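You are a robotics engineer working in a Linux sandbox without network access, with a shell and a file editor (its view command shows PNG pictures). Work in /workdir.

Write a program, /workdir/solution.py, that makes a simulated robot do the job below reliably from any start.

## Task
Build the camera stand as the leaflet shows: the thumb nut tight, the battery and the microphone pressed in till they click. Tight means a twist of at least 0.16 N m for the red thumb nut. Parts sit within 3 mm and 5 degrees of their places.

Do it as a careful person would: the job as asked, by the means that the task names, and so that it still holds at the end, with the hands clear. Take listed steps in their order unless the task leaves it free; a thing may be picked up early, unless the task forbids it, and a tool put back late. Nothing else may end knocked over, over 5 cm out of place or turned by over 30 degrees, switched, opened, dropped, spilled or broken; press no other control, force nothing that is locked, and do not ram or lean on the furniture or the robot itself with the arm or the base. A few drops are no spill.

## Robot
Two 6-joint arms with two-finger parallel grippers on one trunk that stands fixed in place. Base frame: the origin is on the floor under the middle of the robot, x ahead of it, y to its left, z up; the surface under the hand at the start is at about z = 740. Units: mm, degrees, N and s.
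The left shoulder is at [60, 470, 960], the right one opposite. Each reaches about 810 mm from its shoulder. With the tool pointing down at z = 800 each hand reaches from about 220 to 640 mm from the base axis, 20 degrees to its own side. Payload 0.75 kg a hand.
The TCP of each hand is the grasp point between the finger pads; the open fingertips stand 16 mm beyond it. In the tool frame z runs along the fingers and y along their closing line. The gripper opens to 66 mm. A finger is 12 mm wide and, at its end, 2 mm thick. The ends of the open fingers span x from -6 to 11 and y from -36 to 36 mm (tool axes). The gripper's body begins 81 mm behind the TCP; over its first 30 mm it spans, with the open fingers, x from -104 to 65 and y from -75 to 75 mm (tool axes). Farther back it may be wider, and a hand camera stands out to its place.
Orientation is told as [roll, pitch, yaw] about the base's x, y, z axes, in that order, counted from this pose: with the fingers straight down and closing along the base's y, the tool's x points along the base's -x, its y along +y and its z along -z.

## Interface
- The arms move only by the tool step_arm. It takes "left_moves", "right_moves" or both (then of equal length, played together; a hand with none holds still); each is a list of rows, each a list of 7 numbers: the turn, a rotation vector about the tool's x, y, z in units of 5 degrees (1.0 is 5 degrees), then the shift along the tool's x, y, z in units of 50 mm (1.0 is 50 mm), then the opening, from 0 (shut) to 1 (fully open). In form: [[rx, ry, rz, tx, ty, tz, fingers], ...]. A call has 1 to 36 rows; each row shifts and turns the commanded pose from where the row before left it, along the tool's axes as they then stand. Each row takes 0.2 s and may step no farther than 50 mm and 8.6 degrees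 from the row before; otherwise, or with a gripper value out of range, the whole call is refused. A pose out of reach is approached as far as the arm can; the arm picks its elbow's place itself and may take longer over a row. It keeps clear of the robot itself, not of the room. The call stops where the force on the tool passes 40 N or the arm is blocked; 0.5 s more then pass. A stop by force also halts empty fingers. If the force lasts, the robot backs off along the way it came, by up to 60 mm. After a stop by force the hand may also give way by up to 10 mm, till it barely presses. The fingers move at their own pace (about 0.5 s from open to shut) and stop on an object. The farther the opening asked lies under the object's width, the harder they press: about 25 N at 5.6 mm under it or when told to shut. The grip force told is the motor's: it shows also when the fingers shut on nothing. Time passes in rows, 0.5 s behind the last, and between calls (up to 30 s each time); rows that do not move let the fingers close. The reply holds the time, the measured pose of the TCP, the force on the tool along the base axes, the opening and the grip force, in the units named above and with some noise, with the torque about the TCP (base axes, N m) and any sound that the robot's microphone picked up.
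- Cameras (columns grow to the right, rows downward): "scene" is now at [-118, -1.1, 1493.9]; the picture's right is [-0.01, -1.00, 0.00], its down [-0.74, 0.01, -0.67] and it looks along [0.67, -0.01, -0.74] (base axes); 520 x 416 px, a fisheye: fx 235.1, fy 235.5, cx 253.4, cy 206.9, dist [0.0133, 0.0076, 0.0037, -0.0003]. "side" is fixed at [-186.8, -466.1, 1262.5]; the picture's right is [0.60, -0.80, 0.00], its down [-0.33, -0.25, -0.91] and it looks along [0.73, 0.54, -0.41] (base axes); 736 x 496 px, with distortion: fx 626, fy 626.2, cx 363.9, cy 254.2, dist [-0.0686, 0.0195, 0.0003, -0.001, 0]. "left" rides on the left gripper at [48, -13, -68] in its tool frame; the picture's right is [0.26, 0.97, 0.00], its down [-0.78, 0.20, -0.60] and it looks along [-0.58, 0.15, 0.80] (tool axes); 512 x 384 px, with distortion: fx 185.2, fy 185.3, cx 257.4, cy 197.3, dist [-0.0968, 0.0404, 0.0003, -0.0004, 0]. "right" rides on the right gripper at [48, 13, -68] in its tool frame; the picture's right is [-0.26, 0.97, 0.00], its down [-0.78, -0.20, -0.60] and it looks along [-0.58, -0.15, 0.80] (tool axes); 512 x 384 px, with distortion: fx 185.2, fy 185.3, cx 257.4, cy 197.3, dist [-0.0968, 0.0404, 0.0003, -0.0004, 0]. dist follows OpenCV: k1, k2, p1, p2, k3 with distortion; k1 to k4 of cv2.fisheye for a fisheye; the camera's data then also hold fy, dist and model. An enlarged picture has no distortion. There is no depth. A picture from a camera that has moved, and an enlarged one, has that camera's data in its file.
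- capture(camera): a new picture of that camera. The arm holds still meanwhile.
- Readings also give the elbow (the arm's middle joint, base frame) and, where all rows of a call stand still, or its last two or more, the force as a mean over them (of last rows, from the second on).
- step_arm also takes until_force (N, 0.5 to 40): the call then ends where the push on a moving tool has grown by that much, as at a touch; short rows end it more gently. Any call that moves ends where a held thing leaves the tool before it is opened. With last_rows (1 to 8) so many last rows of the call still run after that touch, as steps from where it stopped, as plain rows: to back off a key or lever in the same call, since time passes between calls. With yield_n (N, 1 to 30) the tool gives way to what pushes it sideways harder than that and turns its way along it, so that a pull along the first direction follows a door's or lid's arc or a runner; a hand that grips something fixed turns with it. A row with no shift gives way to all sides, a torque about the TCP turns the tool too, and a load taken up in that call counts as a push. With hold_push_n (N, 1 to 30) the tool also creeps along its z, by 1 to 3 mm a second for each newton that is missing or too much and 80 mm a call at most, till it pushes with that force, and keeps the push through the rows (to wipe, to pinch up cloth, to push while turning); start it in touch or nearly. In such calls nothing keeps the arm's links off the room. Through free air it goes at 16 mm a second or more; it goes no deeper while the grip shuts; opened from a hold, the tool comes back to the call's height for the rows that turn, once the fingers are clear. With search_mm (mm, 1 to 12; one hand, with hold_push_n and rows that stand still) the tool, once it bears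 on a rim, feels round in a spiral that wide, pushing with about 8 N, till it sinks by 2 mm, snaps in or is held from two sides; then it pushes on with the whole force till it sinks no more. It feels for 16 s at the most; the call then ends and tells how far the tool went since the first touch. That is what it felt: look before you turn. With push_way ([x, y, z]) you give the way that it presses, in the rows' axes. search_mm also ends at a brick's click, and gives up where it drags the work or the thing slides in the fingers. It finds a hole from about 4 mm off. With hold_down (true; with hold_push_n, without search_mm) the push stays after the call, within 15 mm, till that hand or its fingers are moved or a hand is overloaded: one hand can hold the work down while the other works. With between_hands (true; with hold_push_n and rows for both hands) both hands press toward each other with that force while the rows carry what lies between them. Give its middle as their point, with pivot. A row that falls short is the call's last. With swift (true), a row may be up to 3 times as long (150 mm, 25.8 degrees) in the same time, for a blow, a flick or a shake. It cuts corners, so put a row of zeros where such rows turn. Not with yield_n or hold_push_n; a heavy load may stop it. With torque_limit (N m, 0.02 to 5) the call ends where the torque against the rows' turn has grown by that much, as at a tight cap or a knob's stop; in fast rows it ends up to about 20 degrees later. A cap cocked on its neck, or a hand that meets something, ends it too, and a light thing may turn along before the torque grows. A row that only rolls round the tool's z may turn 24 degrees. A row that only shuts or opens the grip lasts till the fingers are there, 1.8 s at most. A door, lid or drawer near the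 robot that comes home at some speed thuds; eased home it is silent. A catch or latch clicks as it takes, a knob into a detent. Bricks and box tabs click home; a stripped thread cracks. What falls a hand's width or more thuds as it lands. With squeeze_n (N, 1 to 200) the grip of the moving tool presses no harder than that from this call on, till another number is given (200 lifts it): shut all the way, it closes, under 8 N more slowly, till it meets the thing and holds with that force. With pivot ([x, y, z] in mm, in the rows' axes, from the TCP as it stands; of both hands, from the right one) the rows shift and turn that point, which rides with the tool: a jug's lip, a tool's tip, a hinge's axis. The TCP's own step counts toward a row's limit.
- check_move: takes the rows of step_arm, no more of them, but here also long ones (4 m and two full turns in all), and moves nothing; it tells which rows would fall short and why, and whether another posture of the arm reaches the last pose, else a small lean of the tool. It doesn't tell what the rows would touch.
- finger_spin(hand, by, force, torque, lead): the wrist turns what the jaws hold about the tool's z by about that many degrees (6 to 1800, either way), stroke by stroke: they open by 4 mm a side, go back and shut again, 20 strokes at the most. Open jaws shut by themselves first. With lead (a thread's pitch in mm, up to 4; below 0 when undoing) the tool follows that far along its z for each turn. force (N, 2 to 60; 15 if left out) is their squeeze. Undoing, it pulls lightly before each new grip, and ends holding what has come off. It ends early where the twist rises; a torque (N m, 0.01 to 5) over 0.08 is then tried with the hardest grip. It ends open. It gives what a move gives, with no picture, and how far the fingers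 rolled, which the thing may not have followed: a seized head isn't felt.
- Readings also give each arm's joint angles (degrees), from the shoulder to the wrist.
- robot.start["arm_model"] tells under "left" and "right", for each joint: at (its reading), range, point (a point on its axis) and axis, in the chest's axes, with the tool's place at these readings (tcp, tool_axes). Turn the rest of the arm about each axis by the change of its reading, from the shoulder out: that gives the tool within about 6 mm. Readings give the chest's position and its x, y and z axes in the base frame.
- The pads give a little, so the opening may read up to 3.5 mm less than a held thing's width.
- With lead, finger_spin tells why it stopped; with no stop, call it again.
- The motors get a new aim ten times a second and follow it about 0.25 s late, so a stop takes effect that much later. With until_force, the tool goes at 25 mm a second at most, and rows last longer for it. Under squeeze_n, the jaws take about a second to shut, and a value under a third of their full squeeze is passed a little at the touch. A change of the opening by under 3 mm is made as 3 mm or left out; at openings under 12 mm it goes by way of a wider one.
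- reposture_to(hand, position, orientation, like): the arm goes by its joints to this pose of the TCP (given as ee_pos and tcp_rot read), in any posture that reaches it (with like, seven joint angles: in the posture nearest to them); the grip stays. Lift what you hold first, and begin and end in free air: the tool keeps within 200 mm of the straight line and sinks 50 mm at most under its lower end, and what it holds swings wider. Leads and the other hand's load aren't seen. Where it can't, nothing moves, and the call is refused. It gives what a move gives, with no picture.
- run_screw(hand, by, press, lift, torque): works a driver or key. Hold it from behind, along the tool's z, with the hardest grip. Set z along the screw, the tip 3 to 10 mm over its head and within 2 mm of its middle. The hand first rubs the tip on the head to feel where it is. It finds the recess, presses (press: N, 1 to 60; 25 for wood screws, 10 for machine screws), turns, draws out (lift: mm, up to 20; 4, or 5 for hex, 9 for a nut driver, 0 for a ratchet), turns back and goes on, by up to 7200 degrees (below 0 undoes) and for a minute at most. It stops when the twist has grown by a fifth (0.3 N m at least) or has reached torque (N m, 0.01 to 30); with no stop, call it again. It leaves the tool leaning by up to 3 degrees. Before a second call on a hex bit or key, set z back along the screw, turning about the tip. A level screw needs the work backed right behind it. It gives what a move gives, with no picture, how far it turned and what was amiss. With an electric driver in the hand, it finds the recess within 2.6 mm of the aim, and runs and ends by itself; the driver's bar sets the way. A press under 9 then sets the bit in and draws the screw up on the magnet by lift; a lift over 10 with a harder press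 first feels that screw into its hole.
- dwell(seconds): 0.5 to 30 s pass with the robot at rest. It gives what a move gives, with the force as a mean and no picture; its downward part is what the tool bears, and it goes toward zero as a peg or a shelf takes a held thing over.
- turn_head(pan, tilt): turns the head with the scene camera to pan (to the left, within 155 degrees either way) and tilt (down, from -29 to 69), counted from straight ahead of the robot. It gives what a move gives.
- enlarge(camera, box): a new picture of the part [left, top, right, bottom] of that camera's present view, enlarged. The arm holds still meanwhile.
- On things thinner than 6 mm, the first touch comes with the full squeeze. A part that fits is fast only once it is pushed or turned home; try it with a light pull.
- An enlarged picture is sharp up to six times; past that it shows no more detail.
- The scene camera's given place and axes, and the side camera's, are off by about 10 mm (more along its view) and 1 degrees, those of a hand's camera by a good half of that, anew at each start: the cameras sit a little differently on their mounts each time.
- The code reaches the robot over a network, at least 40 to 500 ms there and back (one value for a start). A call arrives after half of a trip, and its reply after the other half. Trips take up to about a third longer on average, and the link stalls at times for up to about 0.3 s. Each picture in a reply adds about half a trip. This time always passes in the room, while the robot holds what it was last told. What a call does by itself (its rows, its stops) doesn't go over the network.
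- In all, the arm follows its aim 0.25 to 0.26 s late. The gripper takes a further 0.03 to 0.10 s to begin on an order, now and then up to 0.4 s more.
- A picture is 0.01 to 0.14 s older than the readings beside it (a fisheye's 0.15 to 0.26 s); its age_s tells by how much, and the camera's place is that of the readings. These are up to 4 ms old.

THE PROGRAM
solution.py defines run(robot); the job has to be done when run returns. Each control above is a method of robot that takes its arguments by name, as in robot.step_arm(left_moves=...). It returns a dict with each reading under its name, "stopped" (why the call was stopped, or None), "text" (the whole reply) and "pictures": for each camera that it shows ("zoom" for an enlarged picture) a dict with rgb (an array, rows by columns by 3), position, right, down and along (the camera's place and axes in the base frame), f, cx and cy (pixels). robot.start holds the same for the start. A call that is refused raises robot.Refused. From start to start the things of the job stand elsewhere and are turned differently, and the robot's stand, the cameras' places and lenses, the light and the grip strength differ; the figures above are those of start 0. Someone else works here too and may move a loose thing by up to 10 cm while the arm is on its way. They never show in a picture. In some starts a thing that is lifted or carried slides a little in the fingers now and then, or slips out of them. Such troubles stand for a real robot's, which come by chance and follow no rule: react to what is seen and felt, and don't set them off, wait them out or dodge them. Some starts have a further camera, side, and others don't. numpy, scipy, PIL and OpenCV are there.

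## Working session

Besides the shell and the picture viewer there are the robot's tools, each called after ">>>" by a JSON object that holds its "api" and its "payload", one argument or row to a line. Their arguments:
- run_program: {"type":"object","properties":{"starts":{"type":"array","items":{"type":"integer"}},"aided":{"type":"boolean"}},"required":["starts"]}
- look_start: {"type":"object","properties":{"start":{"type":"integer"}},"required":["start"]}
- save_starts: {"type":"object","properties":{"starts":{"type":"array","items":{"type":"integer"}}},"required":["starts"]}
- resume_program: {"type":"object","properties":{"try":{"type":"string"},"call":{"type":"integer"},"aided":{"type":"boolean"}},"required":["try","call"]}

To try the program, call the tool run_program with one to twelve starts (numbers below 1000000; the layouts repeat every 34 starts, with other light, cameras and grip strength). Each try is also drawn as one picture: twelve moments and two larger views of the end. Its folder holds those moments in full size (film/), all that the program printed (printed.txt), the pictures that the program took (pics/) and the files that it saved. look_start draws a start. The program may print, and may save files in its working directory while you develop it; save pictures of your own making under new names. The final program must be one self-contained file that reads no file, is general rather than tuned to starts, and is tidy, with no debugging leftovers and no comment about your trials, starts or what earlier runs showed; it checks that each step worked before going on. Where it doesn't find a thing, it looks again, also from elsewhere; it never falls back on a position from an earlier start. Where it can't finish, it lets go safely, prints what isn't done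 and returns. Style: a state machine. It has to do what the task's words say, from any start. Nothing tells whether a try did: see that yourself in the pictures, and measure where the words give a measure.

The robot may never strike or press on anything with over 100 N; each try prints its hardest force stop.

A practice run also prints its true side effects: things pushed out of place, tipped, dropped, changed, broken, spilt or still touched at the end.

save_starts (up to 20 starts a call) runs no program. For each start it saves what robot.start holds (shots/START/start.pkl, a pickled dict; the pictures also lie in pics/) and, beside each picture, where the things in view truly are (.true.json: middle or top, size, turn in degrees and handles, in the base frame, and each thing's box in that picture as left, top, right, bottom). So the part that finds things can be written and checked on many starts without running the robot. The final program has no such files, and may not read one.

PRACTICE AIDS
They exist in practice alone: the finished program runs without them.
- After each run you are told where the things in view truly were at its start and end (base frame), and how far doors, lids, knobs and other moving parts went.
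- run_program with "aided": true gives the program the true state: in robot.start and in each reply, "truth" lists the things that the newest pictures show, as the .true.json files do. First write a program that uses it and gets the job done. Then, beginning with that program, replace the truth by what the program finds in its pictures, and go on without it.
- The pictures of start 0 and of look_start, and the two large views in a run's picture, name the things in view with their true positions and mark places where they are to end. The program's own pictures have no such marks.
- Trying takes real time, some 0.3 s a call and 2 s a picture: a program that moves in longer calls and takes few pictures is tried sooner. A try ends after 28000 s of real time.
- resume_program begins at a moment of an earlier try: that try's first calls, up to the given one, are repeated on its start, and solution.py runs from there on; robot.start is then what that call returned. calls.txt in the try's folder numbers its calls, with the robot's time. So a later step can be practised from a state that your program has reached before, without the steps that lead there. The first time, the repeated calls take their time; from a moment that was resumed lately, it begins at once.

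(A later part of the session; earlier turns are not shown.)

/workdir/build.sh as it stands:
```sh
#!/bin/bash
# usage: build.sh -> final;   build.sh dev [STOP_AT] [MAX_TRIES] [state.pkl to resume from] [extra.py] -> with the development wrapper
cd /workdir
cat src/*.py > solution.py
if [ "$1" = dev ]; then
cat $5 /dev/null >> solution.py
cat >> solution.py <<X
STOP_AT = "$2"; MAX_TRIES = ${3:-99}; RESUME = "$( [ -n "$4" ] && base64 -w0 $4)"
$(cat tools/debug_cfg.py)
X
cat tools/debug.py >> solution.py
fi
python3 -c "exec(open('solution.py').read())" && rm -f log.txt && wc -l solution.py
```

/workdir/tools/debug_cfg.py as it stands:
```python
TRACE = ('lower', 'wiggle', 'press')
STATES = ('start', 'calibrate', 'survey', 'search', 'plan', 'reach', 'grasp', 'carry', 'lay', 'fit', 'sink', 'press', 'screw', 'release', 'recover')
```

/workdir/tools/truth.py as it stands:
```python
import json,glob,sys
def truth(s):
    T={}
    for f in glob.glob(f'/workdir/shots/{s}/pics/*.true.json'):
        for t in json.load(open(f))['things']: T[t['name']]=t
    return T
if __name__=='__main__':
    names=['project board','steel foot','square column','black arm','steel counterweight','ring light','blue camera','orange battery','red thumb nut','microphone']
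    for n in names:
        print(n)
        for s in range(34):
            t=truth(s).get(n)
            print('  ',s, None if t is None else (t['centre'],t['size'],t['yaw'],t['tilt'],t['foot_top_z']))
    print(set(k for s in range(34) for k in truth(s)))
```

```bash
cd /workdir && cat src/70_plan.py
```

```text
# ---------------------------------------------------------------- the gripper, and what is in its way

FINGERTIP = 16.0
# The rail, the motor, the bracket and the camera: x, y and z ranges in the tool's frame.
HOUSING = np.array([[-26, 30, -75, 75, -105, -78], [-34, 22, -22, 22, -160, -105], [-106, -34, -23, 23, -142, -100],
                    [28, 68, -26, 26, -92, -60]], float)
# Room that is kept round the fingertips, the fingers, the housing and the arm's links.
ROOM = np.array([2.0, 6.0, 13.0, 48.0])
CELL, CORNER, CELLS = 2.0, np.array([-320.0, -700.0]), np.array([380, 700])


def finger_section(z, width):
    """The corners of a finger's cross-section at height z of the tool's frame."""
    back = FINGERTIP - max(z, -45)
    x0, x1, y0, y1 = -1.4 - 0.36 * back, 8.5 + 0.31 * back, 0.07 * back, 1.6 + 0.38 * back
    return rect((x1 - x0) / 2, (y1 - y0) / 2, z, (x0 + x1) / 2, (width + y0 + y1) / 2)


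def fingers_mesh(width):
    mesh = Mesh()
    for side in (1, -1):
        mesh.loft(BLACK, *[(finger_section(z, width) * [1, side, 1])[::side] for z in (-80, -45, -15, FINGERTIP)])
    return mesh


def fingertips_mesh(width):
    """The exact outline of the fingers' ends, by which a hand camera finds its place on the tool."""
    mesh = Mesh()
    root = np.array([[16.1, 16.5, -20], [-15, 14, -20], [-13.5, 3.26, -20], [18.3, 2.1, -20]])
    for side in (1, -1):
        sections = root + [0, width / 2, 0], finger_section(FINGERTIP, width)
        mesh.loft(BLACK, *[(section * [1, side, 1])[::side] for section in sections])
    keep = mesh.ends[:, :, 2].max(1) > 0
    mesh.ends, mesh.sides, mesh.sharp = mesh.ends[keep], mesh.sides[keep], np.zeros(keep.sum(), bool)
    return mesh


def gripper_mesh(width):
    mesh = fingers_mesh(width).lathe(BLACK, (40, -260), (40, -160), n=8)
    for box in HOUSING:
        mesh.box(BLACK, *box)
    return mesh


@functools.lru_cache(None)
def gripper_points(width):
    """Points on the gripper, each with the number of the room that it needs."""
    points, rooms = [], []
    for z in (16, 11, 6, 0, -7, -15, -25, -35, -45, -62):
        section = finger_section(z, width)
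        section = np.r_[section, (section[[0, 2]] + section[[1, 3]]) / 2]
        points += [section, section * [1, -1, 1]]
        rooms += [0 if z > -30 else 1] * 12
    for box in HOUSING:
        ticks = [np.linspace(a, b, int((b - a) / 26) + 2) for a, b in box.reshape(3, 2)]
        grid = np.array(list(itertools.product(ticks[0], ticks[1], box[4:])))
        points.append(grid)
        rooms += [2] * len(grid)
    points.append(np.array([[0, 0, -165], [0, 0, -200.0]]))
    return np.concatenate(points), np.array(rooms + [3, 3])


def fouls(points, width):
    """Whether any of these points of the tool's frame is in the way of jaws that close to this width."""
    x, y, z = points.T
    back = FINGERTIP - z
    hit = (back > -2) & (x > -2.5 - 0.36 * back) & (x < 9.5 + 0.31 * back) \
        & (np.abs(y) > width / 2 + 2 + 0.07 * back) & (np.abs(y) < width / 2 + 14 + 0.38 * back)
    for box in HOUSING:
        hit |= np.all((points > box[::2] - 12) & (points < box[1::2] + 12), 1)
    return hit.any()


class Relief:
    """The heights of all that stands on the table, widened by each of the rooms."""

    def __init__(self, parts):
        grid = CORNER + CELL * np.moveaxis(np.indices(CELLS), 0, -1)
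        top = ground(grid).astype(np.float32)
        self.floor = floor(grid)
        x, y = grid[..., 0], np.abs(grid[..., 1])
        leaflet = np.clip((x - 190) * 3, 0, 280) * (y < 270)
        top = np.maximum(top, leaflet.astype(np.float32))
        for part in parts:
            points = apply(part.pose, np.r_[part.skin, part.corners])
            np.maximum.at(top, self.cells(points), points[:, 2])
        discs = [cv2.getStructuringElement(cv2.MORPH_ELLIPSE, (2 * int(room / CELL) + 1,) * 2) for room in ROOM]
        self.tops = np.array([cv2.dilate(top, disc) for disc in discs])

    @staticmethod
    def cells(points):
        ij = np.clip((points[..., :2] - CORNER) / CELL + 0.5, 0, CELLS - 1).astype(int)
        return ij[..., 0], ij[..., 1]

    def clearance(self, poses, points, rooms):
        """For each pose, by how much these points clear what is under them."""
        placed = points.astype(np.float32) @ np.swapaxes(poses[:, :3, :3], 1, 2).astype(np.float32) \
            + poses[:, None, :3, 3].astype(np.float32)
        return (placed[..., 2] - self.tops[(rooms,) + self.cells(placed)] - 0.7 * ROOM[rooms]).min(1)

    def arm_clearance(self, arm, q, width, load=None):
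        """The same for an arm at these joint positions, with the points of what it holds."""
        elbow, wrist, _ = arm.linkage.links(q)
        poses = arm.calibration.pose(q)
        points, rooms = gripper_points(round(width))
        if load is not None:
            points, rooms = np.r_[points, load], np.r_[rooms, np.ones(len(load), int)]
        forearm = apply(arm.calibration.base, wrist[:, None] + np.linspace(0, 1, 7)[:, None] * (elbow - wrist)[:, None])
        return np.minimum(self.clearance(poses, points, rooms),
                          (forearm[..., 2] - self.tops[(3,) + self.cells(forearm)] - ROOM[3]).min(1))

    def route(self, arm, goal, width, load=None):
        """A path of joint positions to the goal that keeps clear of everything."""
        def raised(q, by):
            return np.maximum(q - by * np.array([0, 1, 0.25, 0, 0, 0]), JOINT_RANGE[0] - 5)

        def drawn_in(q, by):
            return np.r_[q[0], min(q[1], 25) - by, max(q[2], 80), q[3:]]

        options = [[goal]] + [[raised(arm.q, a), raised(goal, b), goal] for a in (0, 7, 14, 25) for b in (0, 7, 14, 25)]
        options += [[raised(arm.q, a), drawn_in(arm.q, a), drawn_in(goal, a), raised(goal, a), goal] for a in (10, 25)]
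        wanted = min(30, self.arm_clearance(arm, np.array([arm.q, goal]), width, load).min() - 2)
        best = (-np.inf, None, None)
        for corners in options:
            corners = [arm.q] + corners
            path = np.concatenate([np.linspace(a, b, int(np.abs(b - a).max() / 1.5) + 2)[1:]
                                   for a, b in zip(corners, corners[1:])])
            from_ends = np.minimum(np.abs(path - arm.q).max(1), np.abs(path - goal).max(1))
            clearance = self.arm_clearance(arm, path, width, load)
            short = np.minimum(wanted + 2.5 * from_ends, 40) - clearance
            score = -max(short.max(), 0) - 0.05 * len(path)
            if score > best[0]:
                best = (score, path, clearance.min())
        if best[2] < min(wanted, 0) - 3:
            raise Setback(f"no free way for the {arm.name} arm")
        return best[1]


# ---------------------------------------------------------------- choosing grasps

BACK_OFF = 65.0
REGRASP_COST = 4.0


def discomfort(q):
    """Grows as the joints near their limits or a singular posture; infinite beyond them."""
    margin = np.minimum(q - JOINT_RANGE[0], JOINT_RANGE[1] - q) / [10, 8, 25, 60, 25, 25]
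    return np.where(margin.min(-1) < 0, np.inf, np.sum(np.maximum(1 - margin, 0) ** 2, -1))


class Grasps:
    """Ways to hold a part: poses[k, i] is the tool's pose in the part's frame, for its twin i."""

    def __init__(self, poses, widths, costs):
        self.poses, self.widths, self.costs = np.array(poses), np.array(widths), np.array(costs)

    @classmethod
    def of(cls, part):
        poses, widths, costs = [], [], []
        skin = np.r_[part.skin, part.corners]
        for rank, (point, axis, width) in enumerate(part.pinches):
            for y, angle in itertools.product((axis, -axis), np.arange(0, 360, 7.5)):
                z = exp_rot(angle * y) @ (-UP if abs(y[2]) < 0.5 else np.eye(3)[0])
                G = frame(np.c_[np.cross(y, z), y, z], point) @ shift(*-PINCH)
                known = poses and np.abs(np.array(poses) - G).max((2, 3)).min() < 1e-3
                if not known and not fouls(apply(inv(G), skin), width):
                    poses.append(part.twins @ G)
                    widths.append(width)
                    costs.append(0.3 * rank + (width > 50))
        return cls(poses, widths, costs)

    def like(self, grasp):
        """Which of these grasps resemble that one."""
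        return np.sum(self.poses[..., :3, :3] * grasp[:3, :3], (2, 3)).max(1) > 1 + 2 * np.cos(np.radians(20))

    def rate(self, arm, pose, relief, rise, play, steepest):
        """The cost of each grasp on the part at a pose, where the jaws have this play; and its best twin."""
        tools = (pose @ self.poses).reshape(-1, 4, 4)
        kinds = np.repeat(np.arange(len(self.poses)), self.poses.shape[1])
        tilt = np.degrees(np.arccos(np.clip(-tools[:, 2, 2], -1, 1)))
        cost = np.where(tilt < steepest, (tilt / 45) ** 2 + 0.3 * (tools[:, 2, 0] > 0.1), np.inf)
        for moved in (lambda T: T, lambda T: shift(z=rise) @ T, lambda T: T @ shift(z=-BACK_OFF)):
            live = np.flatnonzero(np.isfinite(cost))
            cost[live] += discomfort(arm.calibration.joints(moved(tools[live]), exact=False)) / 2
        for width in np.unique(self.widths):
            live = np.flatnonzero(np.isfinite(cost) & (self.widths[kinds] == width))
            if len(live):
                clear = np.inf
                for opening, back in ((width + play, 0), (width, 0), (width + play, 15), (width + play, 40)):
                    points, rooms = gripper_points(round(min(opening, FULL_OPENING)))
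                    clear = np.minimum(clear, relief.clearance(tools[live] @ shift(z=-back), points, rooms))
                cost[live] += np.where(clear < 0, np.inf, 0.5 * np.exp(-np.maximum(clear, 0) / 2))
        cost = cost.reshape(self.poses.shape[:2])
        return cost.min(1) + self.costs / 2, cost.argmin(1)


class Move:
    """One pick and place: the arm, its grasp and the jaws' width on the part, and where the part goes."""

    def __init__(self, arm, grasp, width, target, final):
        self.arm, self.grasp, self.width, self.target, self.final = arm, grasp, width, target, final
        self.failures = 0


def free_spots(part, arms, relief):
    """A few roomy places on the mat, within easy reach of one arm or of both."""
    spots = np.array(list(itertools.product(np.arange(-120.0, 121, 10), np.arange(-360.0, 361, 10))))
    taken = ((relief.tops[0] != MAT) | (relief.floor != MAT)).astype(np.uint8)
    room = CELL * cv2.distanceTransform(1 - taken, cv2.DIST_L2, 5)[relief.cells(spots)]
    tall = (relief.tops[0] > FOOT + 1).astype(np.uint8)
    elbow_room = CELL * cv2.distanceTransform(1 - tall, cv2.DIST_L2, 5)[relief.cells(spots)]
    merit = np.minimum(elbow_room, 70) + np.minimum(room, part.radius + 15) - 1e4 * (room < 0.75 * part.radius + 6)
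    far = np.array([np.linalg.norm(spots - apply(arm.calibration.base, arm.linkage.shoulder)[:2], axis=1) for arm in arms])
    chosen = []
    for strain, count in ((np.abs(far[0] - 430), 2), (np.abs(far[1] - 430), 2), (far.max(0) - 560, 3)):
        score = merit - 0.4 * np.maximum(strain, 0)
        for _ in range(count):
            if score.max() > -5e3:
                chosen.append(spots[np.argmax(score)])
                score[np.linalg.norm(spots - chosen[-1], axis=1) < 45] = -np.inf
    return chosen


def resting_places(part, arms, relief):
    return [part.lying(up, yaw, *spot) for spot in free_spots(part, arms, relief)
            for up in part.ups[:part.steady] for yaw in part.yaws(up, 30)]


def plan_move(part, grasps, seat, arms, relief, penalties):
    """The first pick and place on the cheapest way of the part to its seat, by way of the mat if need be."""
    def rate(pose, rise, play, steepest):
        rated = [grasps.rate(arm, pose, relief, rise, play, steepest) for arm in arms]
        return np.array([cost for cost, _ in rated]), np.array([twin for _, twin in rated])

    start, start_twins = rate(part.pose, part.rise, 20, 75)
    start = start + penalties
    places = [seat]
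    rated = [rate(seat, part.travel + 25, 10, 100)]
    to_go = np.zeros(1)
    if (start + rated[0][0]).min() > REGRASP_COST + 1:
        places += resting_places(part, arms, relief)
        rated += [rate(pose, 40, 20, 60) for pose in places[1:]]
        to_go = np.r_[0, np.full(len(places) - 1, np.inf)]
    costs = np.array([cost for cost, _ in rated])
    for _ in range(3):
        onward = (costs + to_go[:, None, None]).min(0)
        to_go[1:] = (costs[1:] + onward).min((1, 2)) + REGRASP_COST
    total = start + costs + to_go[:, None, None]
    place, hand, kind = np.unravel_index(np.argmin(total), total.shape)
    if not np.isfinite(total.min()):
        raise Setback(f"no hand can bring the {part.name} to its place")
    grasp, at_target = (grasps.poses[kind, twins[hand, kind]] for twins in (start_twins, rated[place][1]))
    return Move(arms[hand], grasp, grasps.widths[kind], places[place] @ at_target @ inv(grasp), place == 0)


def plan_lay(part, grasp, width, arm, relief):
    """The easiest way to put a held part down on the mat."""
    grasps = Grasps([part.twins @ grasp], [width], [0])
    places = resting_places(part, [arm, arm], relief)
    rated = [grasps.rate(arm, place, relief, 40, 20, 85) for place in places]
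    if not any(np.isfinite(cost[0]) for cost, _ in rated):
        raise Setback(f"there is no room to put the {part.name} down")
    best = np.argmin([cost[0] for cost, _ in rated])
    return Move(arm, grasp, width, places[best] @ part.twins[rated[best][1][0]], False)


def lookout(arm, spot, turn, relief):
    """Joint positions from which a hand's camera looks at a spot from the board's middle, or from so far aside."""
    heading = np.degrees(np.arctan2(spot[1], spot[0] + 60)) + turn
    poses = np.array([frame(rot_z(heading + aside) @ rot_y(180 - slant), spot) @ shift(z=-distance) @ frame(rot_z(roll))
                      @ frame(rot_x(-12)) @ inv(arm.camera) for aside, slant, distance, roll in itertools.product(
                          (0, -20, 20), (55, 45, 30), (230, 280), np.arange(0, 360, 20))])
    q = arm.joints(poses)
    cost = discomfort(q) + np.arange(len(q)) // 18 * 0.15 + 2 * (1 + poses[:, 2, 2])
    cost[relief.arm_clearance(arm, q, FULL_OPENING) < 25] = np.inf
    return q[np.argmin(cost)] if np.isfinite(cost.min()) else None


def longest_stroke(arm, seat, grasp, width, relief, rise):
    """How far, at the most, this grasp can turn a nut clockwise; and the nut's pose where that stroke begins."""
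    poses = seat @ frame(rot_z(np.arange(720, 0, -5)))
    free = relief.clearance(poses @ grasp, *gripper_points(round(width + 16))) > 0
    for height in (rise, 0):
        q = arm.calibration.joints(shift(z=height) @ poses @ grasp, exact=False)
        free &= discomfort(q) < 1.3
    free[1:] &= np.abs(np.diff(q, axis=0)).max(1) < 15
    edges = np.flatnonzero(np.diff(np.r_[0, free, 0])).reshape(-1, 2)
    if not len(edges):
        return 0.0, seat
    first, last = edges[np.argmax(edges[:, 1] - edges[:, 0])]
    return 5.0 * (last - first - 1), poses[first]
```

```bash
cd /workdir && cat src/80_job.py
```

```text
# ---------------------------------------------------------------- the job

PARKED = np.array([-45.0, -26, 115, 0, 88, 0])
TRIES, SETBACKS = 12, 60
CERTAIN = 0.42
EASIEST_FIRST = "column", "ring light", "arm", "camera", "battery", "thumb nut", "microphone", "counterweight"
HOVER = 3.5
# Where, beside the measured seat, a part is tried again when it does not go in.
HOPS = [(0, 0)] * 3 + [r * rot_z(a)[:2, 0] for r, n in ((1.4, 4), (2.6, 7)) for a in np.arange(n) * 360 / n]
# Places that a hand looks at when the head camera does not find a part.
LOOKOUTS = [(40, -450), (40, 450), (130, 330), (130, -330), (130, 120), (130, -120), (-130, -400), (-130, 400),
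            (-150, -130), (-150, 130), (-20, -250), (-20, 250)]


class Job:
    """The state machine. Each state is a method that does one step and names the next."""

    def __init__(self, robot):
        self.rig = Rig(robot)
        self.arms = self.rig.arms
        self.kit = {part.name: part for part in make_kit()}
        self.grasps = {name: Grasps.of(part) for name, part in self.kit.items()}
        self.penalties = {name: np.zeros((2, len(grasps.poses))) for name, grasps in self.grasps.items()}
        self.barred = {name: [] for name in self.kit}
        self.tries = dict.fromkeys(self.kit, 0)
        self.part = self.move = self.grip = None
        self.setbacks = 0

    def run(self):
        state = self.start
        while state:
            try:
                state = state()
            except Setback as setback:
                print(f"Setback: {setback}.")
                self.setbacks += 1
                state = self.recover if self.setbacks < SETBACKS else None
        for part in self.kit.values():
            if not part.seated:
                print(f"Not done: the {part.name} is not fitted.")

    # ------------------------------------------------------------ what is where

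    def chain(self, name):
        """The names of the parts that carry this one, from the foot up, and its own."""
        return self.chain(self.kit[name].base) + (name,) if name else ()

    def seat(self, part, bodies=None):
        """A part's pose in the finished stand: as built so far, or as these bodies were seen."""
        if not part.base:
            return part.seat
        base = self.kit[part.base]
        return (bodies[base] if bodies else base).pose @ part.seat

    def placed(self, *but):
        return [part for part in self.kit.values() if part.pose is not None and part not in but]

    def relief(self, *but):
        return Relief(self.placed(*but))

    def bodies(self, *but):
        """The board and the parts; in a fit, those of the stand move within their play."""
        bodies = {part: Body(part.mesh, part.pose, self.chain(part.name) if part.seated else (), part.seated)
                  for part in self.placed(*but)}
        return {None: BOARD, **bodies}

    def play(self, centre):
        return {part.name: carried(spread(0.3, 0.7), part.pose, centre) for part in self.placed() if part.seated}

    def hand_views(self, arm, points):
        """The whole picture of a hand's camera and one of these points enlarged, without the fingers."""
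        views = [self.rig.hand_view(arm), self.rig.hand_view(arm, apply(inv(arm.pose), points))]
        for view in views:
            view.cover(fingers_mesh(arm.width), np.eye(4), view.f / 70)
            view.pose = arm.pose @ view.pose
        return views

    def views_at_stand(self, arm, pose):
        """What the hand's camera and the head's show of the part at a pose, and of what it goes on."""
        focus = np.r_[apply(pose, self.part.corners), cube(pose[:3, 3] - 10 * UP, 22)]
        scene = self.rig.scene_view(np.r_[focus, cube(pose[:3, 3], 45)])
        scene.cover(gripper_mesh(arm.width), arm.pose, scene.f / 300)
        return self.hand_views(arm, focus) + [scene]

    def locate(self, arm, views, bodies, centre, priors=None, searched=()):
        """Fits the bodies to the views, and corrects the arm's calibration by what is fixed among them."""
        H, doubt = arm.calibration.forecast(arm.q, centre)
        priors = {"hand": doubt, "scene": spread(0.5, 0.1), **self.play(centre), **(priors or {})}
        fit = Fit(views, list(bodies.values()), priors, centre).solve("hand", *searched)
        if fit.matched(BOARD)[0] > 0.3 or fit.matched()[0] > 0.4:
            arm.calibration.learn(H, doubt, *fit.found("hand"))
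        return fit

    def look_at_held(self):
        """Measures how the part sits in the jaws; gives the pose that it is to take."""
        arm, part, final = self.move.arm, self.part, self.move.final
        pose = arm.pose @ self.grip
        views = self.views_at_stand(arm, pose) if final else self.hand_views(arm, apply(pose, part.corners))
        slid = twist_between(inv(self.move.grasp), self.grip, PINCH) * [1, 0, 1, 0, 1, 0]
        guess, best = twist(slid, PINCH) @ inv(self.move.grasp), (0.0, None, None)
        for mm, degrees in ((2.5, 4), (7, 15)):
            bodies = self.bodies(part)
            held = bodies[part] = Body(part.mesh, arm.pose @ guess, ("hand", "grip"))
            doubt = spread((mm, 0.6, mm), (part.sway, degrees, 0.6))
            priors = {"grip": carried(doubt, arm.pose @ shift(*PINCH), pose[:3, 3])}
            fit = self.locate(arm, views, bodies, pose[:3, 3], priors, ("grip",) + self.chain(part.base) * final)
            if fit.matched(held)[0] > best[0]:
                best = fit.matched(held)[0], inv(arm.pose) @ held.pose, self.seat(part, bodies)
            if best[0] > 0.5:
                break
        if best[0] < 0.25:
            raise Setback(f"the {part.name} is not seen in the jaws")
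        self.grip = best[1]
        return part.nearest_twin(best[2], self.move.target) if final else self.move.target

    def look_closely(self, arm, doubt):
        """Measures the part with a hand's camera; tells whether it is about where it was taken to be."""
        part, bodies = self.part, self.bodies(self.part)
        views = self.hand_views(arm, cube(part.middle(), min(part.radius, 70) + 10))
        self.locate(arm, views, bodies, part.middle())
        others = scenery(bodies)
        views = [view.looking_for(part, others) for view in views]
        score, pose = weigh(part, part.pose, views, others, doubt)
        if score > 0.3:
            part.pose = part.nearest_twin(pose, part.pose)
        return score > 0.3 or colour_match(part, part.pose, views, others)[1] < 0.3

    # ------------------------------------------------------------ ways of moving

    def travel(self, arm, goal, relief):
        """Takes an arm, with what it holds, to these joint positions."""
        load = None if self.grip is None else apply(self.grip, np.r_[self.part.dabs, self.part.corners[::3]])
        arm.regain_aim()
        arm.follow(relief.route(arm, goal, arm.width, load))

    def park(self, arm):
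        if not arm.parked:
            self.travel(arm, PARKED, self.relief())
            arm.parked = True

    def holding(self):
        return self.grip is not None and self.move.width - 5 < self.move.arm.width < self.move.width + 2.5

    def check_hold(self):
        if not self.holding():
            raise Setback(f"the jaws do not hold the {self.part.name}")

    def let_go(self, arm, play=10.0):
        """Opens the jaws and draws them back."""
        arm.ease()
        arm.grip(max(arm.width, self.move.width) + play)
        self.grip = None
        arm.line(arm.pose @ shift(z=-BACK_OFF))

    def height(self, target):
        """How far the held part is above a pose."""
        return (inv(target) @ self.move.arm.pose @ self.grip)[2, 3]

    def tool_for(self, target, height):
        return target @ shift(z=height) @ inv(self.grip)

    def bring(self, target, height, slack=1.0):
        """Brings the held part to a height above a pose."""
        self.move.arm.move(self.tool_for(target, height), self.grip[:3, 3], slack)

    def lower(self, target, touch):
        """Lowers the held part till it is held up; till the first touch it is steered toward the target."""
        arm, tip = self.move.arm, self.grip[:3, 3]
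        aim, height, lag = arm.rest, self.height(target), 0.0
        while lag < 6 and height > -3:
            down, lead = arm.downward(tip)
            pace = 1.5 if abs(height - touch) < 5 else 2.5
            aim = aim + pace * down
            if height > touch + 0.7:
                aim += 0.6 * arm.steer(arm.error(self.tool_for(target, height), tip), tip)
            arm.command([aim + lead] * 2)
            height, before = self.height(target), height
            lag = max(0.0, lag + pace - 0.2 - (before - height))
        return height

    def wiggle(self, target, force):
        """Rocks and twists the held part a little while pressing on it."""
        arm, tip = self.move.arm, self.grip[:3, 3]
        down, lead = arm.downward(tip)
        turn = np.linalg.pinv(arm.jacobian(tip), rcond=1e-3)
        now = arm.error(self.tool_for(target, 0), tip) * [0, 0, 0, 1, 1, 1]
        aim = arm.at_ease(arm.q) + turn @ now + 2 * down + lead + arm.strain(-force * UP, tip)
        rocks = [(np.cos(a), np.sin(a), 1.7 * np.sin(a / 2)) for a in np.arange(1, 13) * np.pi / 3]
        arm.command([aim + turn[:, 3:] @ rock * 1.5 for rock in rocks] + [aim] * 2)
        return self.height(target)

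    # ------------------------------------------------------------ states: getting to know the table

    def start(self):
        """Clears the head camera's view and finds the board."""
        for arm in self.arms:
            arm.regain_aim()
            arm.follow(np.linspace(arm.q, PARKED, 30), speed=35)
            arm.parked = True
        self.rig.face_table()
        for half in (160, 200, 130):
            picture = self.rig.enlarged("scene", np.array([[260 - half, 208], [260 + half, 208]]))
            view = View(picture, camera_pose(picture))
            if find_board(view):
                self.rig.base = view.pose @ inv(camera_pose(picture))
                self.table_views(spread(4, 0.4))
                for arm in self.arms:
                    arm.calibration.base = self.rig.base
                self.kit["column"].pose = shift(*COLUMN_HOLDER, MAT)
                return self.calibrate
        print("The board was not found.")
        return None

    def table_views(self, doubt):
        """Three enlarged views that cover the table; they also correct the head camera's pose."""
        views = [self.rig.scene_view(cube((10, y, 15), (250, 190, 15))) for y in (330, 0, -330)]
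        priors = {"scene": doubt, **self.play(np.zeros(3))}
        bodies = self.bodies()
        fit = Fit(views, list(bodies.values()), priors, np.zeros(3), count=600).solve("scene")
        self.rig.base = fit.motion("scene") @ self.rig.base
        return views, bodies

    def calibrate(self):
        """Each hand looks at its fingertips and at the board from a few poses."""
        relief = self.relief()
        for arm in self.arms:
            arm.opening = 44.0
            shoulder = apply(self.rig.base, arm.linkage.shoulder)
            looks, tips = [], []
            for x, y, tilt, roll in ((-60, 230, 10, 0), (-50, 130, 30, 50), (-40, 130, 30, -50)):
                spot = np.array([x, -y * arm.side, 170.0])
                way = np.degrees(np.arctan2(*(spot - shoulder)[1::-1]))
                R = rot_z(way) @ rot_y(-tilt) @ np.diag([-1.0, 1, -1]) @ rot_z(roll)
                self.travel(arm, np.clip(arm.joints(frame(R, spot)), *JOINT_RANGE), relief)
                looks.append((arm.q, self.rig.hand_view(arm)))
                tips.append(self.rig.hand_view(arm, cube((3, 0, 2), (20, 45, 20))))
            fit = Fit(tips, [Body(fingertips_mesh(arm.width), np.eye(4))], {"hand": spread(4.5, 0.4)},
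                      arm.camera[:3, 3]).solve("hand").solve("hand")
            arm.mount_error = fit.motion("hand")
            for q, view in looks:
                view.pose = arm.mount_error @ view.pose
                view.cover(fingers_mesh(arm.width), np.eye(4), 3)
                view.pose = arm.calibration.pose(q) @ view.pose
                H, doubt = arm.calibration.forecast(q, view.pose[:3, 3])
                fit = Fit([view], [BOARD], {"hand": doubt}, view.pose[:3, 3], count=700).solve("hand").solve("hand")
                if fit.matched()[0] > 0.35:
                    arm.calibration.learn(H, doubt, *fit.found("hand"))
                arm.calibration.moved(60)
            self.park(arm)
        return self.survey

    def survey(self):
        """With both hands out of the way, checks what is built and finds what is not."""
        for arm in self.arms:
            self.park(arm)
        self.move = None
        views, bodies = self.table_views(spread(0.5, 0.1))
        for part in (self.kit[name] for name in EASIEST_FIRST):
            others = scenery({**self.bodies(part), **{p: bodies[p] for p in self.placed(part) if p.seated}})
            seen = [view.looking_for(part, others) for view in views]
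            score = 0.0
            if part.pose is not None:
                pose = bodies[part].pose
                score = weigh(part, pose, seen, others, spread(2, 3))[0]
                if score > CERTAIN - 0.05 or colour_match(part, pose, seen, others)[1] < 0.5:
                    continue
            better, pose = find(part, seen, others, barred=self.barred[part.name])
            if not part.seated:
                part.pose = pose if better > CERTAIN else None
            elif better > max(CERTAIN + 0.1, score + 0.25) and np.linalg.norm(part.middle(pose) - part.middle()) > 8:
                print(f"The {part.name} has come off.")
                part.pose = pose
                for other in self.kit.values():
                    other.seated &= part.name not in self.chain(other.name)
        self.part = next((part for part in self.kit.values() if not part.seated), None)
        if self.part is None or self.tries[self.part.name] >= TRIES:
            return None
        self.tries[self.part.name] += 1
        return self.search if self.part.pose is None else self.plan

    def search(self):
        """Looks for the next part with the hands' cameras, from other sides than the head does."""
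        part, relief = self.part, self.relief()
        for turn, (x, y) in itertools.product((0, 50, -50), LOOKOUTS):
            arm = self.arms[0 if y > 0 else 1]
            q = lookout(arm, np.array([x, y, 15.0]), turn, relief)
            if q is None:
                continue
            self.park(self.arms[1 if y > 0 else 0])
            arm.opening = FULL_OPENING
            self.travel(arm, q, relief)
            views, bodies = self.hand_views(arm, cube((x, y, 15), (90, 90, 15))), self.bodies(part)
            self.locate(arm, views, bodies, np.array([x, y, 15.0]))
            others = scenery(bodies)
            score, pose = find(part, [views[1].looking_for(part, others)], others, barred=self.barred[part.name])
            if score > CERTAIN:
                part.pose = pose
                return self.plan
        self.barred[part.name].clear()
        self.tries[part.name] += TRIES // 2
        raise Setback(f"the {part.name} is not to be seen")

    # ------------------------------------------------------------ states: moving a part

    def plan(self):
        part, relief = self.part, self.relief(self.part)
        move = self.move = plan_move(part, self.grasps[part.name], self.seat(part), self.arms, relief,
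                                     self.penalties[part.name])
        if move.final and part.fastening == "thread":
            move.target = longest_stroke(move.arm, move.target, move.grasp, move.width, relief, part.travel + 25)[1]
        for arm in self.arms:
            if arm is not move.arm:
                self.park(arm)
        return self.reach

    def reach(self):
        """Goes to just before the part, and closes in on it by looking from close by."""
        arm, part, planned = self.move.arm, self.part, self.part.pose
        arm.opening = min(self.move.width + 20, FULL_OPENING)
        self.travel(arm, arm.joints(part.pose @ self.move.grasp @ shift(z=-BACK_OFF)), self.relief())
        for back, doubt in ((25, spread(5, 6)), (0, spread(1.5, 2))):
            if not self.look_closely(arm, doubt):
                self.barred[part.name].append(part.middle())
                part.pose = None
                raise Setback(f"the {part.name} is not where it was")
            distance, angle = gap(planned @ self.move.grasp, part.pose @ self.move.grasp)
            if distance > 20 or angle > 15:
                raise Setback(f"the {part.name} lies otherwise than it seemed")
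            arm.move(part.pose @ self.move.grasp @ shift(z=-back), slack=4 if back else 1.5)
        return self.grasp

    def grasp(self):
        arm, part = self.move.arm, self.part
        arm.grip(0)
        self.grip, part.pose = inv(self.move.grasp), None
        self.barred[part.name].clear()
        self.check_hold()
        arm.line(shift(z=part.rise) @ arm.pose)
        self.check_hold()
        return self.carry

    def carry(self):
        arm, part = self.move.arm, self.part
        above = part.travel + 25 if self.move.final else 40
        self.travel(arm, arm.joints(self.tool_for(self.move.target, above)), self.relief())
        self.check_hold()
        self.move.target = self.look_at_held()
        tool = self.tool_for(self.move.target, 0)
        if self.relief().clearance(tool[None], *gripper_points(round(arm.width)))[0] < -3 \
                or discomfort(arm.joints(tool)) > 1e3 and discomfort(arm.joints(self.move.target @ self.move.grasp)) < 1:
            raise Setback(f"the {part.name} has slid too far in the jaws")
        return self.fit if self.move.final else self.lay

    def lay(self):
        """Sets the part down on the mat, to take it anew."""
        target = self.move.target
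        self.bring(target, 5, slack=3)
        self.lower(target, 0)
        self.part.pose = target
        self.let_go(self.move.arm, 20)
        return self.survey

    def fit(self):
        """Lines the part up over its seat and lowers it in; where it stands on the rim it hops aside."""
        part = self.part
        self.bring(self.move.target, part.travel + 14, slack=3)
        self.rig.clicked = False
        for number, hop in enumerate(HOPS):
            self.bring(shift(*hop) @ self.move.target, part.travel + HOVER, slack=2)
            self.check_hold()
            if number < 3 or number % 4 == 3:
                self.move.target = self.look_at_held()
            target = shift(*hop) @ self.move.target
            self.bring(target, part.travel + HOVER - 0.5)
            height = self.lower(target, part.travel)
            if height > 1:
                height = self.wiggle(target, 2)
            if height < part.travel - part.entry:
                self.move.target = target
                return {"click": self.press, "thread": self.screw}.get(part.fastening, self.sink)
        raise Setback(f"the {part.name} does not go in")

    def sink(self):
        """Works a part that has entered its seat all the way down."""
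        target = self.move.target
        for force in (3, 4, 6, 8):
            if self.height(target) > 1.5 and self.lower(target, np.inf) > 1.5:
                self.wiggle(target, force)
        return self.release

    def press(self):
        """Presses ever harder till the part clicks."""
        arm, tip = self.move.arm, self.grip[:3, 3]
        down, lead = arm.downward(tip)
        aim = arm.at_ease(arm.q) + 3 * down + lead
        for force in range(4, 42, 3):
            arm.command([aim + arm.strain(-force * UP, tip)] * 3)
            if self.rig.clicked:
                arm.command([arm.rest] * 2)
                return self.release
            if np.linalg.norm(arm.force) > 35 or self.height(self.move.target) < -6:
                break
        arm.ease()
        raise Setback(f"the {self.part.name} does not click")

    def screw(self):
        return self.release

    def release(self):
        """Lets go of the part and checks that it is in its place."""
        arm, part = self.move.arm, self.part
        left_at = arm.pose @ self.grip
        part.pose = left_at
        self.let_go(arm)
        views, bodies = self.views_at_stand(arm, self.move.target), self.bodies(part)
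        bodies[part] = Body(part.mesh, self.move.target, fitted=False)
        self.locate(arm, views, bodies, self.move.target[:3, 3], searched=self.chain(part.base))
        seat = part.nearest_twin(self.seat(part, bodies), self.move.target)
        del bodies[part]
        score, part.pose = max((weigh(part, pose, views, scenery(bodies), spread(1.5, 1.5)) for pose in (seat, left_at)),
                               key=lambda result: result[0])
        distance, angle = gap(seat @ shift(*part.anchor), part.nearest_twin(part.pose, seat) @ shift(*part.anchor))
        if score < 0.25 or distance > 3 or angle > 4:
            raise Setback(f"the {part.name} does not sit right")
        part.pose, part.seated = part.nearest_twin(self.seat(part), seat), True
        return self.survey

    def recover(self):
        """Puts down what is held, or draws the empty hand back, and starts afresh."""
        move, part = self.move, self.part
        if move is None:
            return self.survey
        arm = move.arm
        move.failures += 1
        self.penalties[part.name][self.arms.index(arm)] += 0.7 * self.grasps[part.name].like(move.grasp)
        if self.holding() and move.failures < 3:
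            arm.ease()
            arm.line(shift(z=part.rise) @ arm.pose)
            self.move = plan_lay(part, inv(self.grip), move.width, arm, self.relief())
            self.move.failures = move.failures
            return self.carry
        if self.holding():
            self.lower(shift(z=-400) @ arm.pose @ self.grip, np.inf)
        if not arm.parked and move.failures < 5:
            self.let_go(arm, 20)
        return self.survey


def run(robot):
    Job(robot).run()
```

```bash
cd /workdir && ./build.sh dev "thumb nut" 2 && cat tools/dev.py | head -80
```

```text
2105 solution.py
import sys,glob,pickle,json,time,os
sys.path.insert(0,'/workdir/tools')
from sheet import sheet
from truth import truth
for _f in sorted(glob.glob('/workdir/src/*.py')): exec(compile(open(_f).read(),_f,'exec'))
np.set_printoptions(precision=2,suppress=True,linewidth=170)
def told(p):
    R=np.c_[p['right'],p['down'],p['along']]; U,_,V=np.linalg.svd(R); return frame(U@V,p['position'])
def pinhole(p):
    if 'dist' not in p: return p
    K=np.array([[p['f'],0,p['cx']-.5],[0,p['fy'],p['cy']-.5],[0,0,1]]); N=K.copy(); N[0,0]=N[1,1]=175
    h,w=p['rgb'].shape[:2]
    m=cv2.initUndistortRectifyMap(K,np.array(p['dist']),None,N,(w,h),cv2.CV_32FC1)
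    q=dict(p); q['rgb']=cv2.remap(p['rgb'],*m,cv2.INTER_CUBIC); q['f']=175; q.pop('dist'); return q
def overlay(v,bodies,gamma=0.6,scale=1,col=(255,0,255),crop=None):
    im=(255*(v.rgb/255.)**gamma).astype(np.uint8)
    e=cv2.morphologyEx(v.hidden,cv2.MORPH_GRADIENT,np.ones((2,2),np.uint8)); im[e>0]=(0,255,255)
    if scale!=1: im=cv2.resize(im,None,fx=scale,fy=scale,interpolation=cv2.INTER_CUBIC)
    for b in bodies:
        o=Outline(v,b,bodies,np.zeros(3),5000)
        for u in (o.uv+.5)*scale-.5:
            im[int(round(u[1])),int(round(u[0]))]=col
    return im
def plot(panels,W=1400,H=170,out='/tmp/a.png'):
    ims=[]
    for series in panels:
        im=np.full((H,W,3),255,np.uint8); lo=min(np.min(s) for s in series); hi=max(np.max(s) for s in series)+1e-6
        Y=lambda v:H-8-(v-lo)/(hi-lo)*(H-16)
        cv2.line(im,(0,int(Y(0))),(W,int(Y(0))),(200,200,200)); cv2.line(im,(0,H-1),(W,H-1),(0,0,0))
        for s,c in zip(series,((220,0,0),(0,0,220),(0,150,0),(0,0,0),(200,0,200))):
            p=np.c_[np.linspace(50,W-5,len(s)),Y(np.array(s))].astype(np.int32); cv2.polylines(im,[p],False,c,1,cv2.LINE_AA)
        cv2.putText(im,'%.2f'%hi,(0,14),0,.45,(0,0,0)); cv2.putText(im,'%.2f'%lo,(0,H-6),0,.45,(0,0,0)); ims.append(im)
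    cv2.imwrite(out,np.vstack(ims))
```

>>> {"api": "run_program", "payload": {
  "starts": [0,1,6,9]
}}

```text
start 0: the program ran to its end; ended at 162 s after 51 calls; force stops 0; side effects: rig battery is still touched; picture: runs/021_start0/film.png
truly, at the start (base frame, mm): square column middle [598.0, 372.0, 836.0], turned -90.0 degrees; black arm middle [521.0, 245.0, 767.0], turned 0.0 degrees; steel counterweight middle [411.0, -259.0, 761.0], turned -30.0 degrees; ring light middle [562.0, -237.0, 758.0], turned -85.0 degrees; blue camera middle [339.0, 10.0, 761.0], turned 144.0 degrees; orange battery middle [427.0, 361.0, 762.0], turned -17.0 degrees; red thumb nut middle [703.0, -186.0, 747.0], turned 23.0 degrees; microphone middle [612.0, -89.0, 761.0], turned 179.0 degrees; steel foot middle [518.0, 13.0, 771.0], turned -90.0 degrees; project board middle [523.0, 10.0, 759.0], turned -90.0 degrees
truly, at the end (base frame, mm): square column middle [598.0, 372.0, 836.0], turned -90.0 degrees; black arm middle [521.0, 245.0, 767.0], turned 0.0 degrees; steel counterweight middle [411.0, -259.0, 761.0], turned -30.0 degrees; ring light middle [562.0, -237.0, 758.0], turned -85.0 degrees; blue camera middle [339.0, 10.0, 761.0], turned 144.0 degrees; orange battery middle [520.0, 118.0, 800.0], turned 90.0 degrees; red thumb nut middle [703.0, -186.0, 747.0], turned 23.0 degrees; microphone middle [612.0, -93.0, 761.0], turned -91.0 degrees; steel foot middle [518.0, 13.0, 771.0], turned -90.0 degrees; project board middle [523.0, 10.0, 759.0], turned -90.0 degrees; leaflet middle [858.0, 40.0, 873.0], turned -96.0 degrees; red two-by-two sloped brick middle [564.0, 164.0, 405.0], turned -92.0 degrees; black two-by-two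 brick middle [562.0, 212.0, 405.0], turned -90.0 degrees; beige base plate middle [597.0, 0.0, 401.0], turned -88.0 degrees; red two-by-four brick middle [561.0, 272.0, 405.0], turned -86.0 degrees; project board middle [608.0, 0.0, 394.0], turned -90.0 degrees
f)
                                                                                                      ~^^^^^^
  File "solution.py", line 1864, in carry
    self.move.target = self.look_at_held()
                       ~~~~~~~~~~~~~~~~~^^
  File "solution.py", line 2051, in look_at_held
    r = _look(self, *a, **k); p = self.part; held = self.move.arm.pose @ self.grip
  File "solution.py", line 1623, in look_at_held
    fit = self.locate(arm, views, bodies, pose[:3, 3], priors, ("grip",) + self.chain(part.base) * final)
                                                                           ~~~~~~~~~~~~~~~~~~~~~~^~~~~~~
TypeError: can't multiply sequence by non-int of type 'numpy.bool'

seated [] tries [1, 0, 0, 0, 0, 0, 0, 0] real 196

start 1: the program ran to its end; ended at 156 s after 51 calls; force stops 0; side effects: rig battery is still touched; picture: runs/021_start1/film.png
truly, at the start (base frame, mm): square column middle [598.0, 472.0, 836.0], turned -90.0 degrees; black arm middle [521.0, 345.0, 767.0], turned 0.0 degrees; steel counterweight middle [356.0, -323.0, 752.0], turned 2.0 degrees; ring light middle [632.0, -235.0, 758.0], turned -24.0 degrees; blue camera middle [652.0, 162.0, 770.0], turned -68.0 degrees; orange battery middle [522.0, 555.0, 753.0], turned -157.0 degrees; red thumb nut middle [345.0, -257.0, 747.0], turned -40.0 degrees; microphone middle [419.0, -187.0, 761.0], turned -177.0 degrees; steel foot middle [518.0, 113.0, 771.0], turned -90.0 degrees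; project board middle [523.0, 110.0, 759.0], turned -90.0 degrees
truly, at the end (base frame, mm): square column middle [598.0, 472.0, 836.0], turned -90.0 degrees; black arm middle [521.0, 345.0, 767.0], turned 0.0 degrees; steel counterweight middle [356.0, -323.0, 752.0], turned 2.0 degrees; ring light middle [632.0, -235.0, 758.0], turned -24.0 degrees; blue camera middle [652.0, 162.0, 770.0], turned -68.0 degrees; orange battery middle [514.0, 217.0, 801.0], turned 90.0 degrees; red thumb nut middle [345.0, -257.0, 747.0], turned -40.0 degrees; microphone middle [419.0, -187.0, 761.0], turned -177.0 degrees; steel foot middle [518.0, 113.0, 771.0], turned -90.0 degrees; project board middle [523.0, 110.0, 759.0], turned -90.0 degrees; leaflet middle [838.0, 127.0, 873.0], turned -84.0 degrees
f)
                                                                                                      ~^^^^^^
  File "solution.py", line 1864, in carry
    self.move.target = self.look_at_held()
                       ~~~~~~~~~~~~~~~~~^^
  File "solution.py", line 2051, in look_at_held
    r = _look(self, *a, **k); p = self.part; held = self.move.arm.pose @ self.grip
  File "solution.py", line 1623, in look_at_held
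    fit = self.locate(arm, views, bodies, pose[:3, 3], priors, ("grip",) + self.chain(part.base) * final)
                                                                           ~~~~~~~~~~~~~~~~~~~~~~^~~~~~~
TypeError: can't multiply sequence by non-int of type 'numpy.bool'

seated [] tries [1, 0, 0, 0, 0, 0, 0, 0] real 185

start 6: the program ran to its end; ended at 150 s after 53 calls; force stops 0; side effects: rig battery is still touched; picture: runs/021_start6/film.png
truly, at the start (base frame, mm): square column middle [598.0, 322.0, 836.0], turned -90.0 degrees; black arm middle [521.0, 195.0, 767.0], turned 0.0 degrees; steel counterweight middle [408.0, -445.0, 758.0], turned 135.0 degrees; ring light middle [585.0, -265.0, 758.0], turned -90.0 degrees; blue camera middle [377.0, -295.0, 770.0], turned 58.0 degrees; orange battery middle [530.0, 313.0, 762.0], turned 77.0 degrees; red thumb nut middle [357.0, -81.0, 747.0], turned 101.0 degrees; microphone middle [418.0, -378.0, 761.0], turned -24.0 degrees; steel foot middle [518.0, -37.0, 771.0], turned -90.0 degrees; project board middle [523.0, -40.0, 759.0], turned -90.0 degrees
truly, at the end (base frame, mm): square column middle [598.0, 322.0, 836.0], turned -90.0 degrees; black arm middle [521.0, 195.0, 767.0], turned 0.0 degrees; steel counterweight middle [408.0, -445.0, 758.0], turned 135.0 degrees; ring light middle [585.0, -265.0, 758.0], turned -90.0 degrees; blue camera middle [377.0, -295.0, 770.0], turned 58.0 degrees; orange battery middle [519.0, 66.0, 802.0], turned -90.0 degrees; red thumb nut middle [357.0, -81.0, 747.0], turned 101.0 degrees; microphone middle [418.0, -378.0, 761.0], turned -25.0 degrees; steel foot middle [518.0, -37.0, 771.0], turned -90.0 degrees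; project board middle [523.0, -40.0, 759.0], turned -90.0 degrees; leaflet middle [838.0, -43.0, 873.0], turned -79.0 degrees
f)
                                                                                                      ~^^^^^^
  File "solution.py", line 1864, in carry
    self.move.target = self.look_at_held()
                       ~~~~~~~~~~~~~~~~~^^
  File "solution.py", line 2051, in look_at_held
    r = _look(self, *a, **k); p = self.part; held = self.move.arm.pose @ self.grip
  File "solution.py", line 1623, in look_at_held
    fit = self.locate(arm, views, bodies, pose[:3, 3], priors, ("grip",) + self.chain(part.base) * final)
                                                                           ~~~~~~~~~~~~~~~~~~~~~~^~~~~~~
TypeError: can't multiply sequence by non-int of type 'numpy.bool'

seated [] tries [1, 0, 0, 0, 0, 0, 0, 0] real 189

start 9: the program ran to its end; ended at 153 s after 50 calls; force stops 0; side effects: rig battery is still touched; picture: runs/021_start9/film.png
truly, at the start (base frame, mm): square column middle [598.0, 472.0, 836.0], turned -90.0 degrees; black arm middle [521.0, 345.0, 767.0], turned 0.0 degrees; steel counterweight middle [526.0, -302.0, 757.0], turned 105.0 degrees; ring light middle [585.0, -115.0, 758.0], turned -90.0 degrees; blue camera middle [548.0, -230.0, 770.0], turned 12.0 degrees; orange battery middle [349.0, 193.0, 757.0], turned 21.0 degrees; red thumb nut middle [399.0, 17.0, 756.0], turned -63.0 degrees; microphone middle [720.0, -267.0, 752.0], turned 145.0 degrees; steel foot middle [518.0, 113.0, 771.0], turned -90.0 degrees; project board middle [523.0, 110.0, 759.0], turned -90.0 degrees
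truly, at the end (base frame, mm): square column middle [598.0, 472.0, 836.0], turned -90.0 degrees; black arm middle [522.0, 345.0, 767.0], turned 0.0 degrees; steel counterweight middle [526.0, -302.0, 757.0], turned 105.0 degrees; ring light middle [585.0, -115.0, 758.0], turned -90.0 degrees; blue camera middle [548.0, -230.0, 770.0], turned 12.0 degrees; orange battery middle [520.0, 216.0, 801.0], turned 90.0 degrees; red thumb nut middle [399.0, 17.0, 756.0], turned -63.0 degrees; microphone middle [720.0, -267.0, 752.0], turned 145.0 degrees; steel foot middle [518.0, 113.0, 771.0], turned -90.0 degrees; project board middle [523.0, 110.0, 759.0], turned -90.0 degrees; leaflet middle [829.0, 107.0, 873.0], turned -99.0 degrees
f)
                                                                                                      ~^^^^^^
  File "solution.py", line 1864, in carry
    self.move.target = self.look_at_held()
                       ~~~~~~~~~~~~~~~~~^^
  File "solution.py", line 2051, in look_at_held
    r = _look(self, *a, **k); p = self.part; held = self.move.arm.pose @ self.grip
  File "solution.py", line 1623, in look_at_held
    fit = self.locate(arm, views, bodies, pose[:3, 3], priors, ("grip",) + self.chain(part.base) * final)
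                                                                           ~~~~~~~~~~~~~~~~~~~~~~^~~~~~~
TypeError: can't multiply sequence by non-int of type 'numpy.bool'

seated [] tries [1, 0, 0, 0, 0, 0, 0, 0] real 189
```

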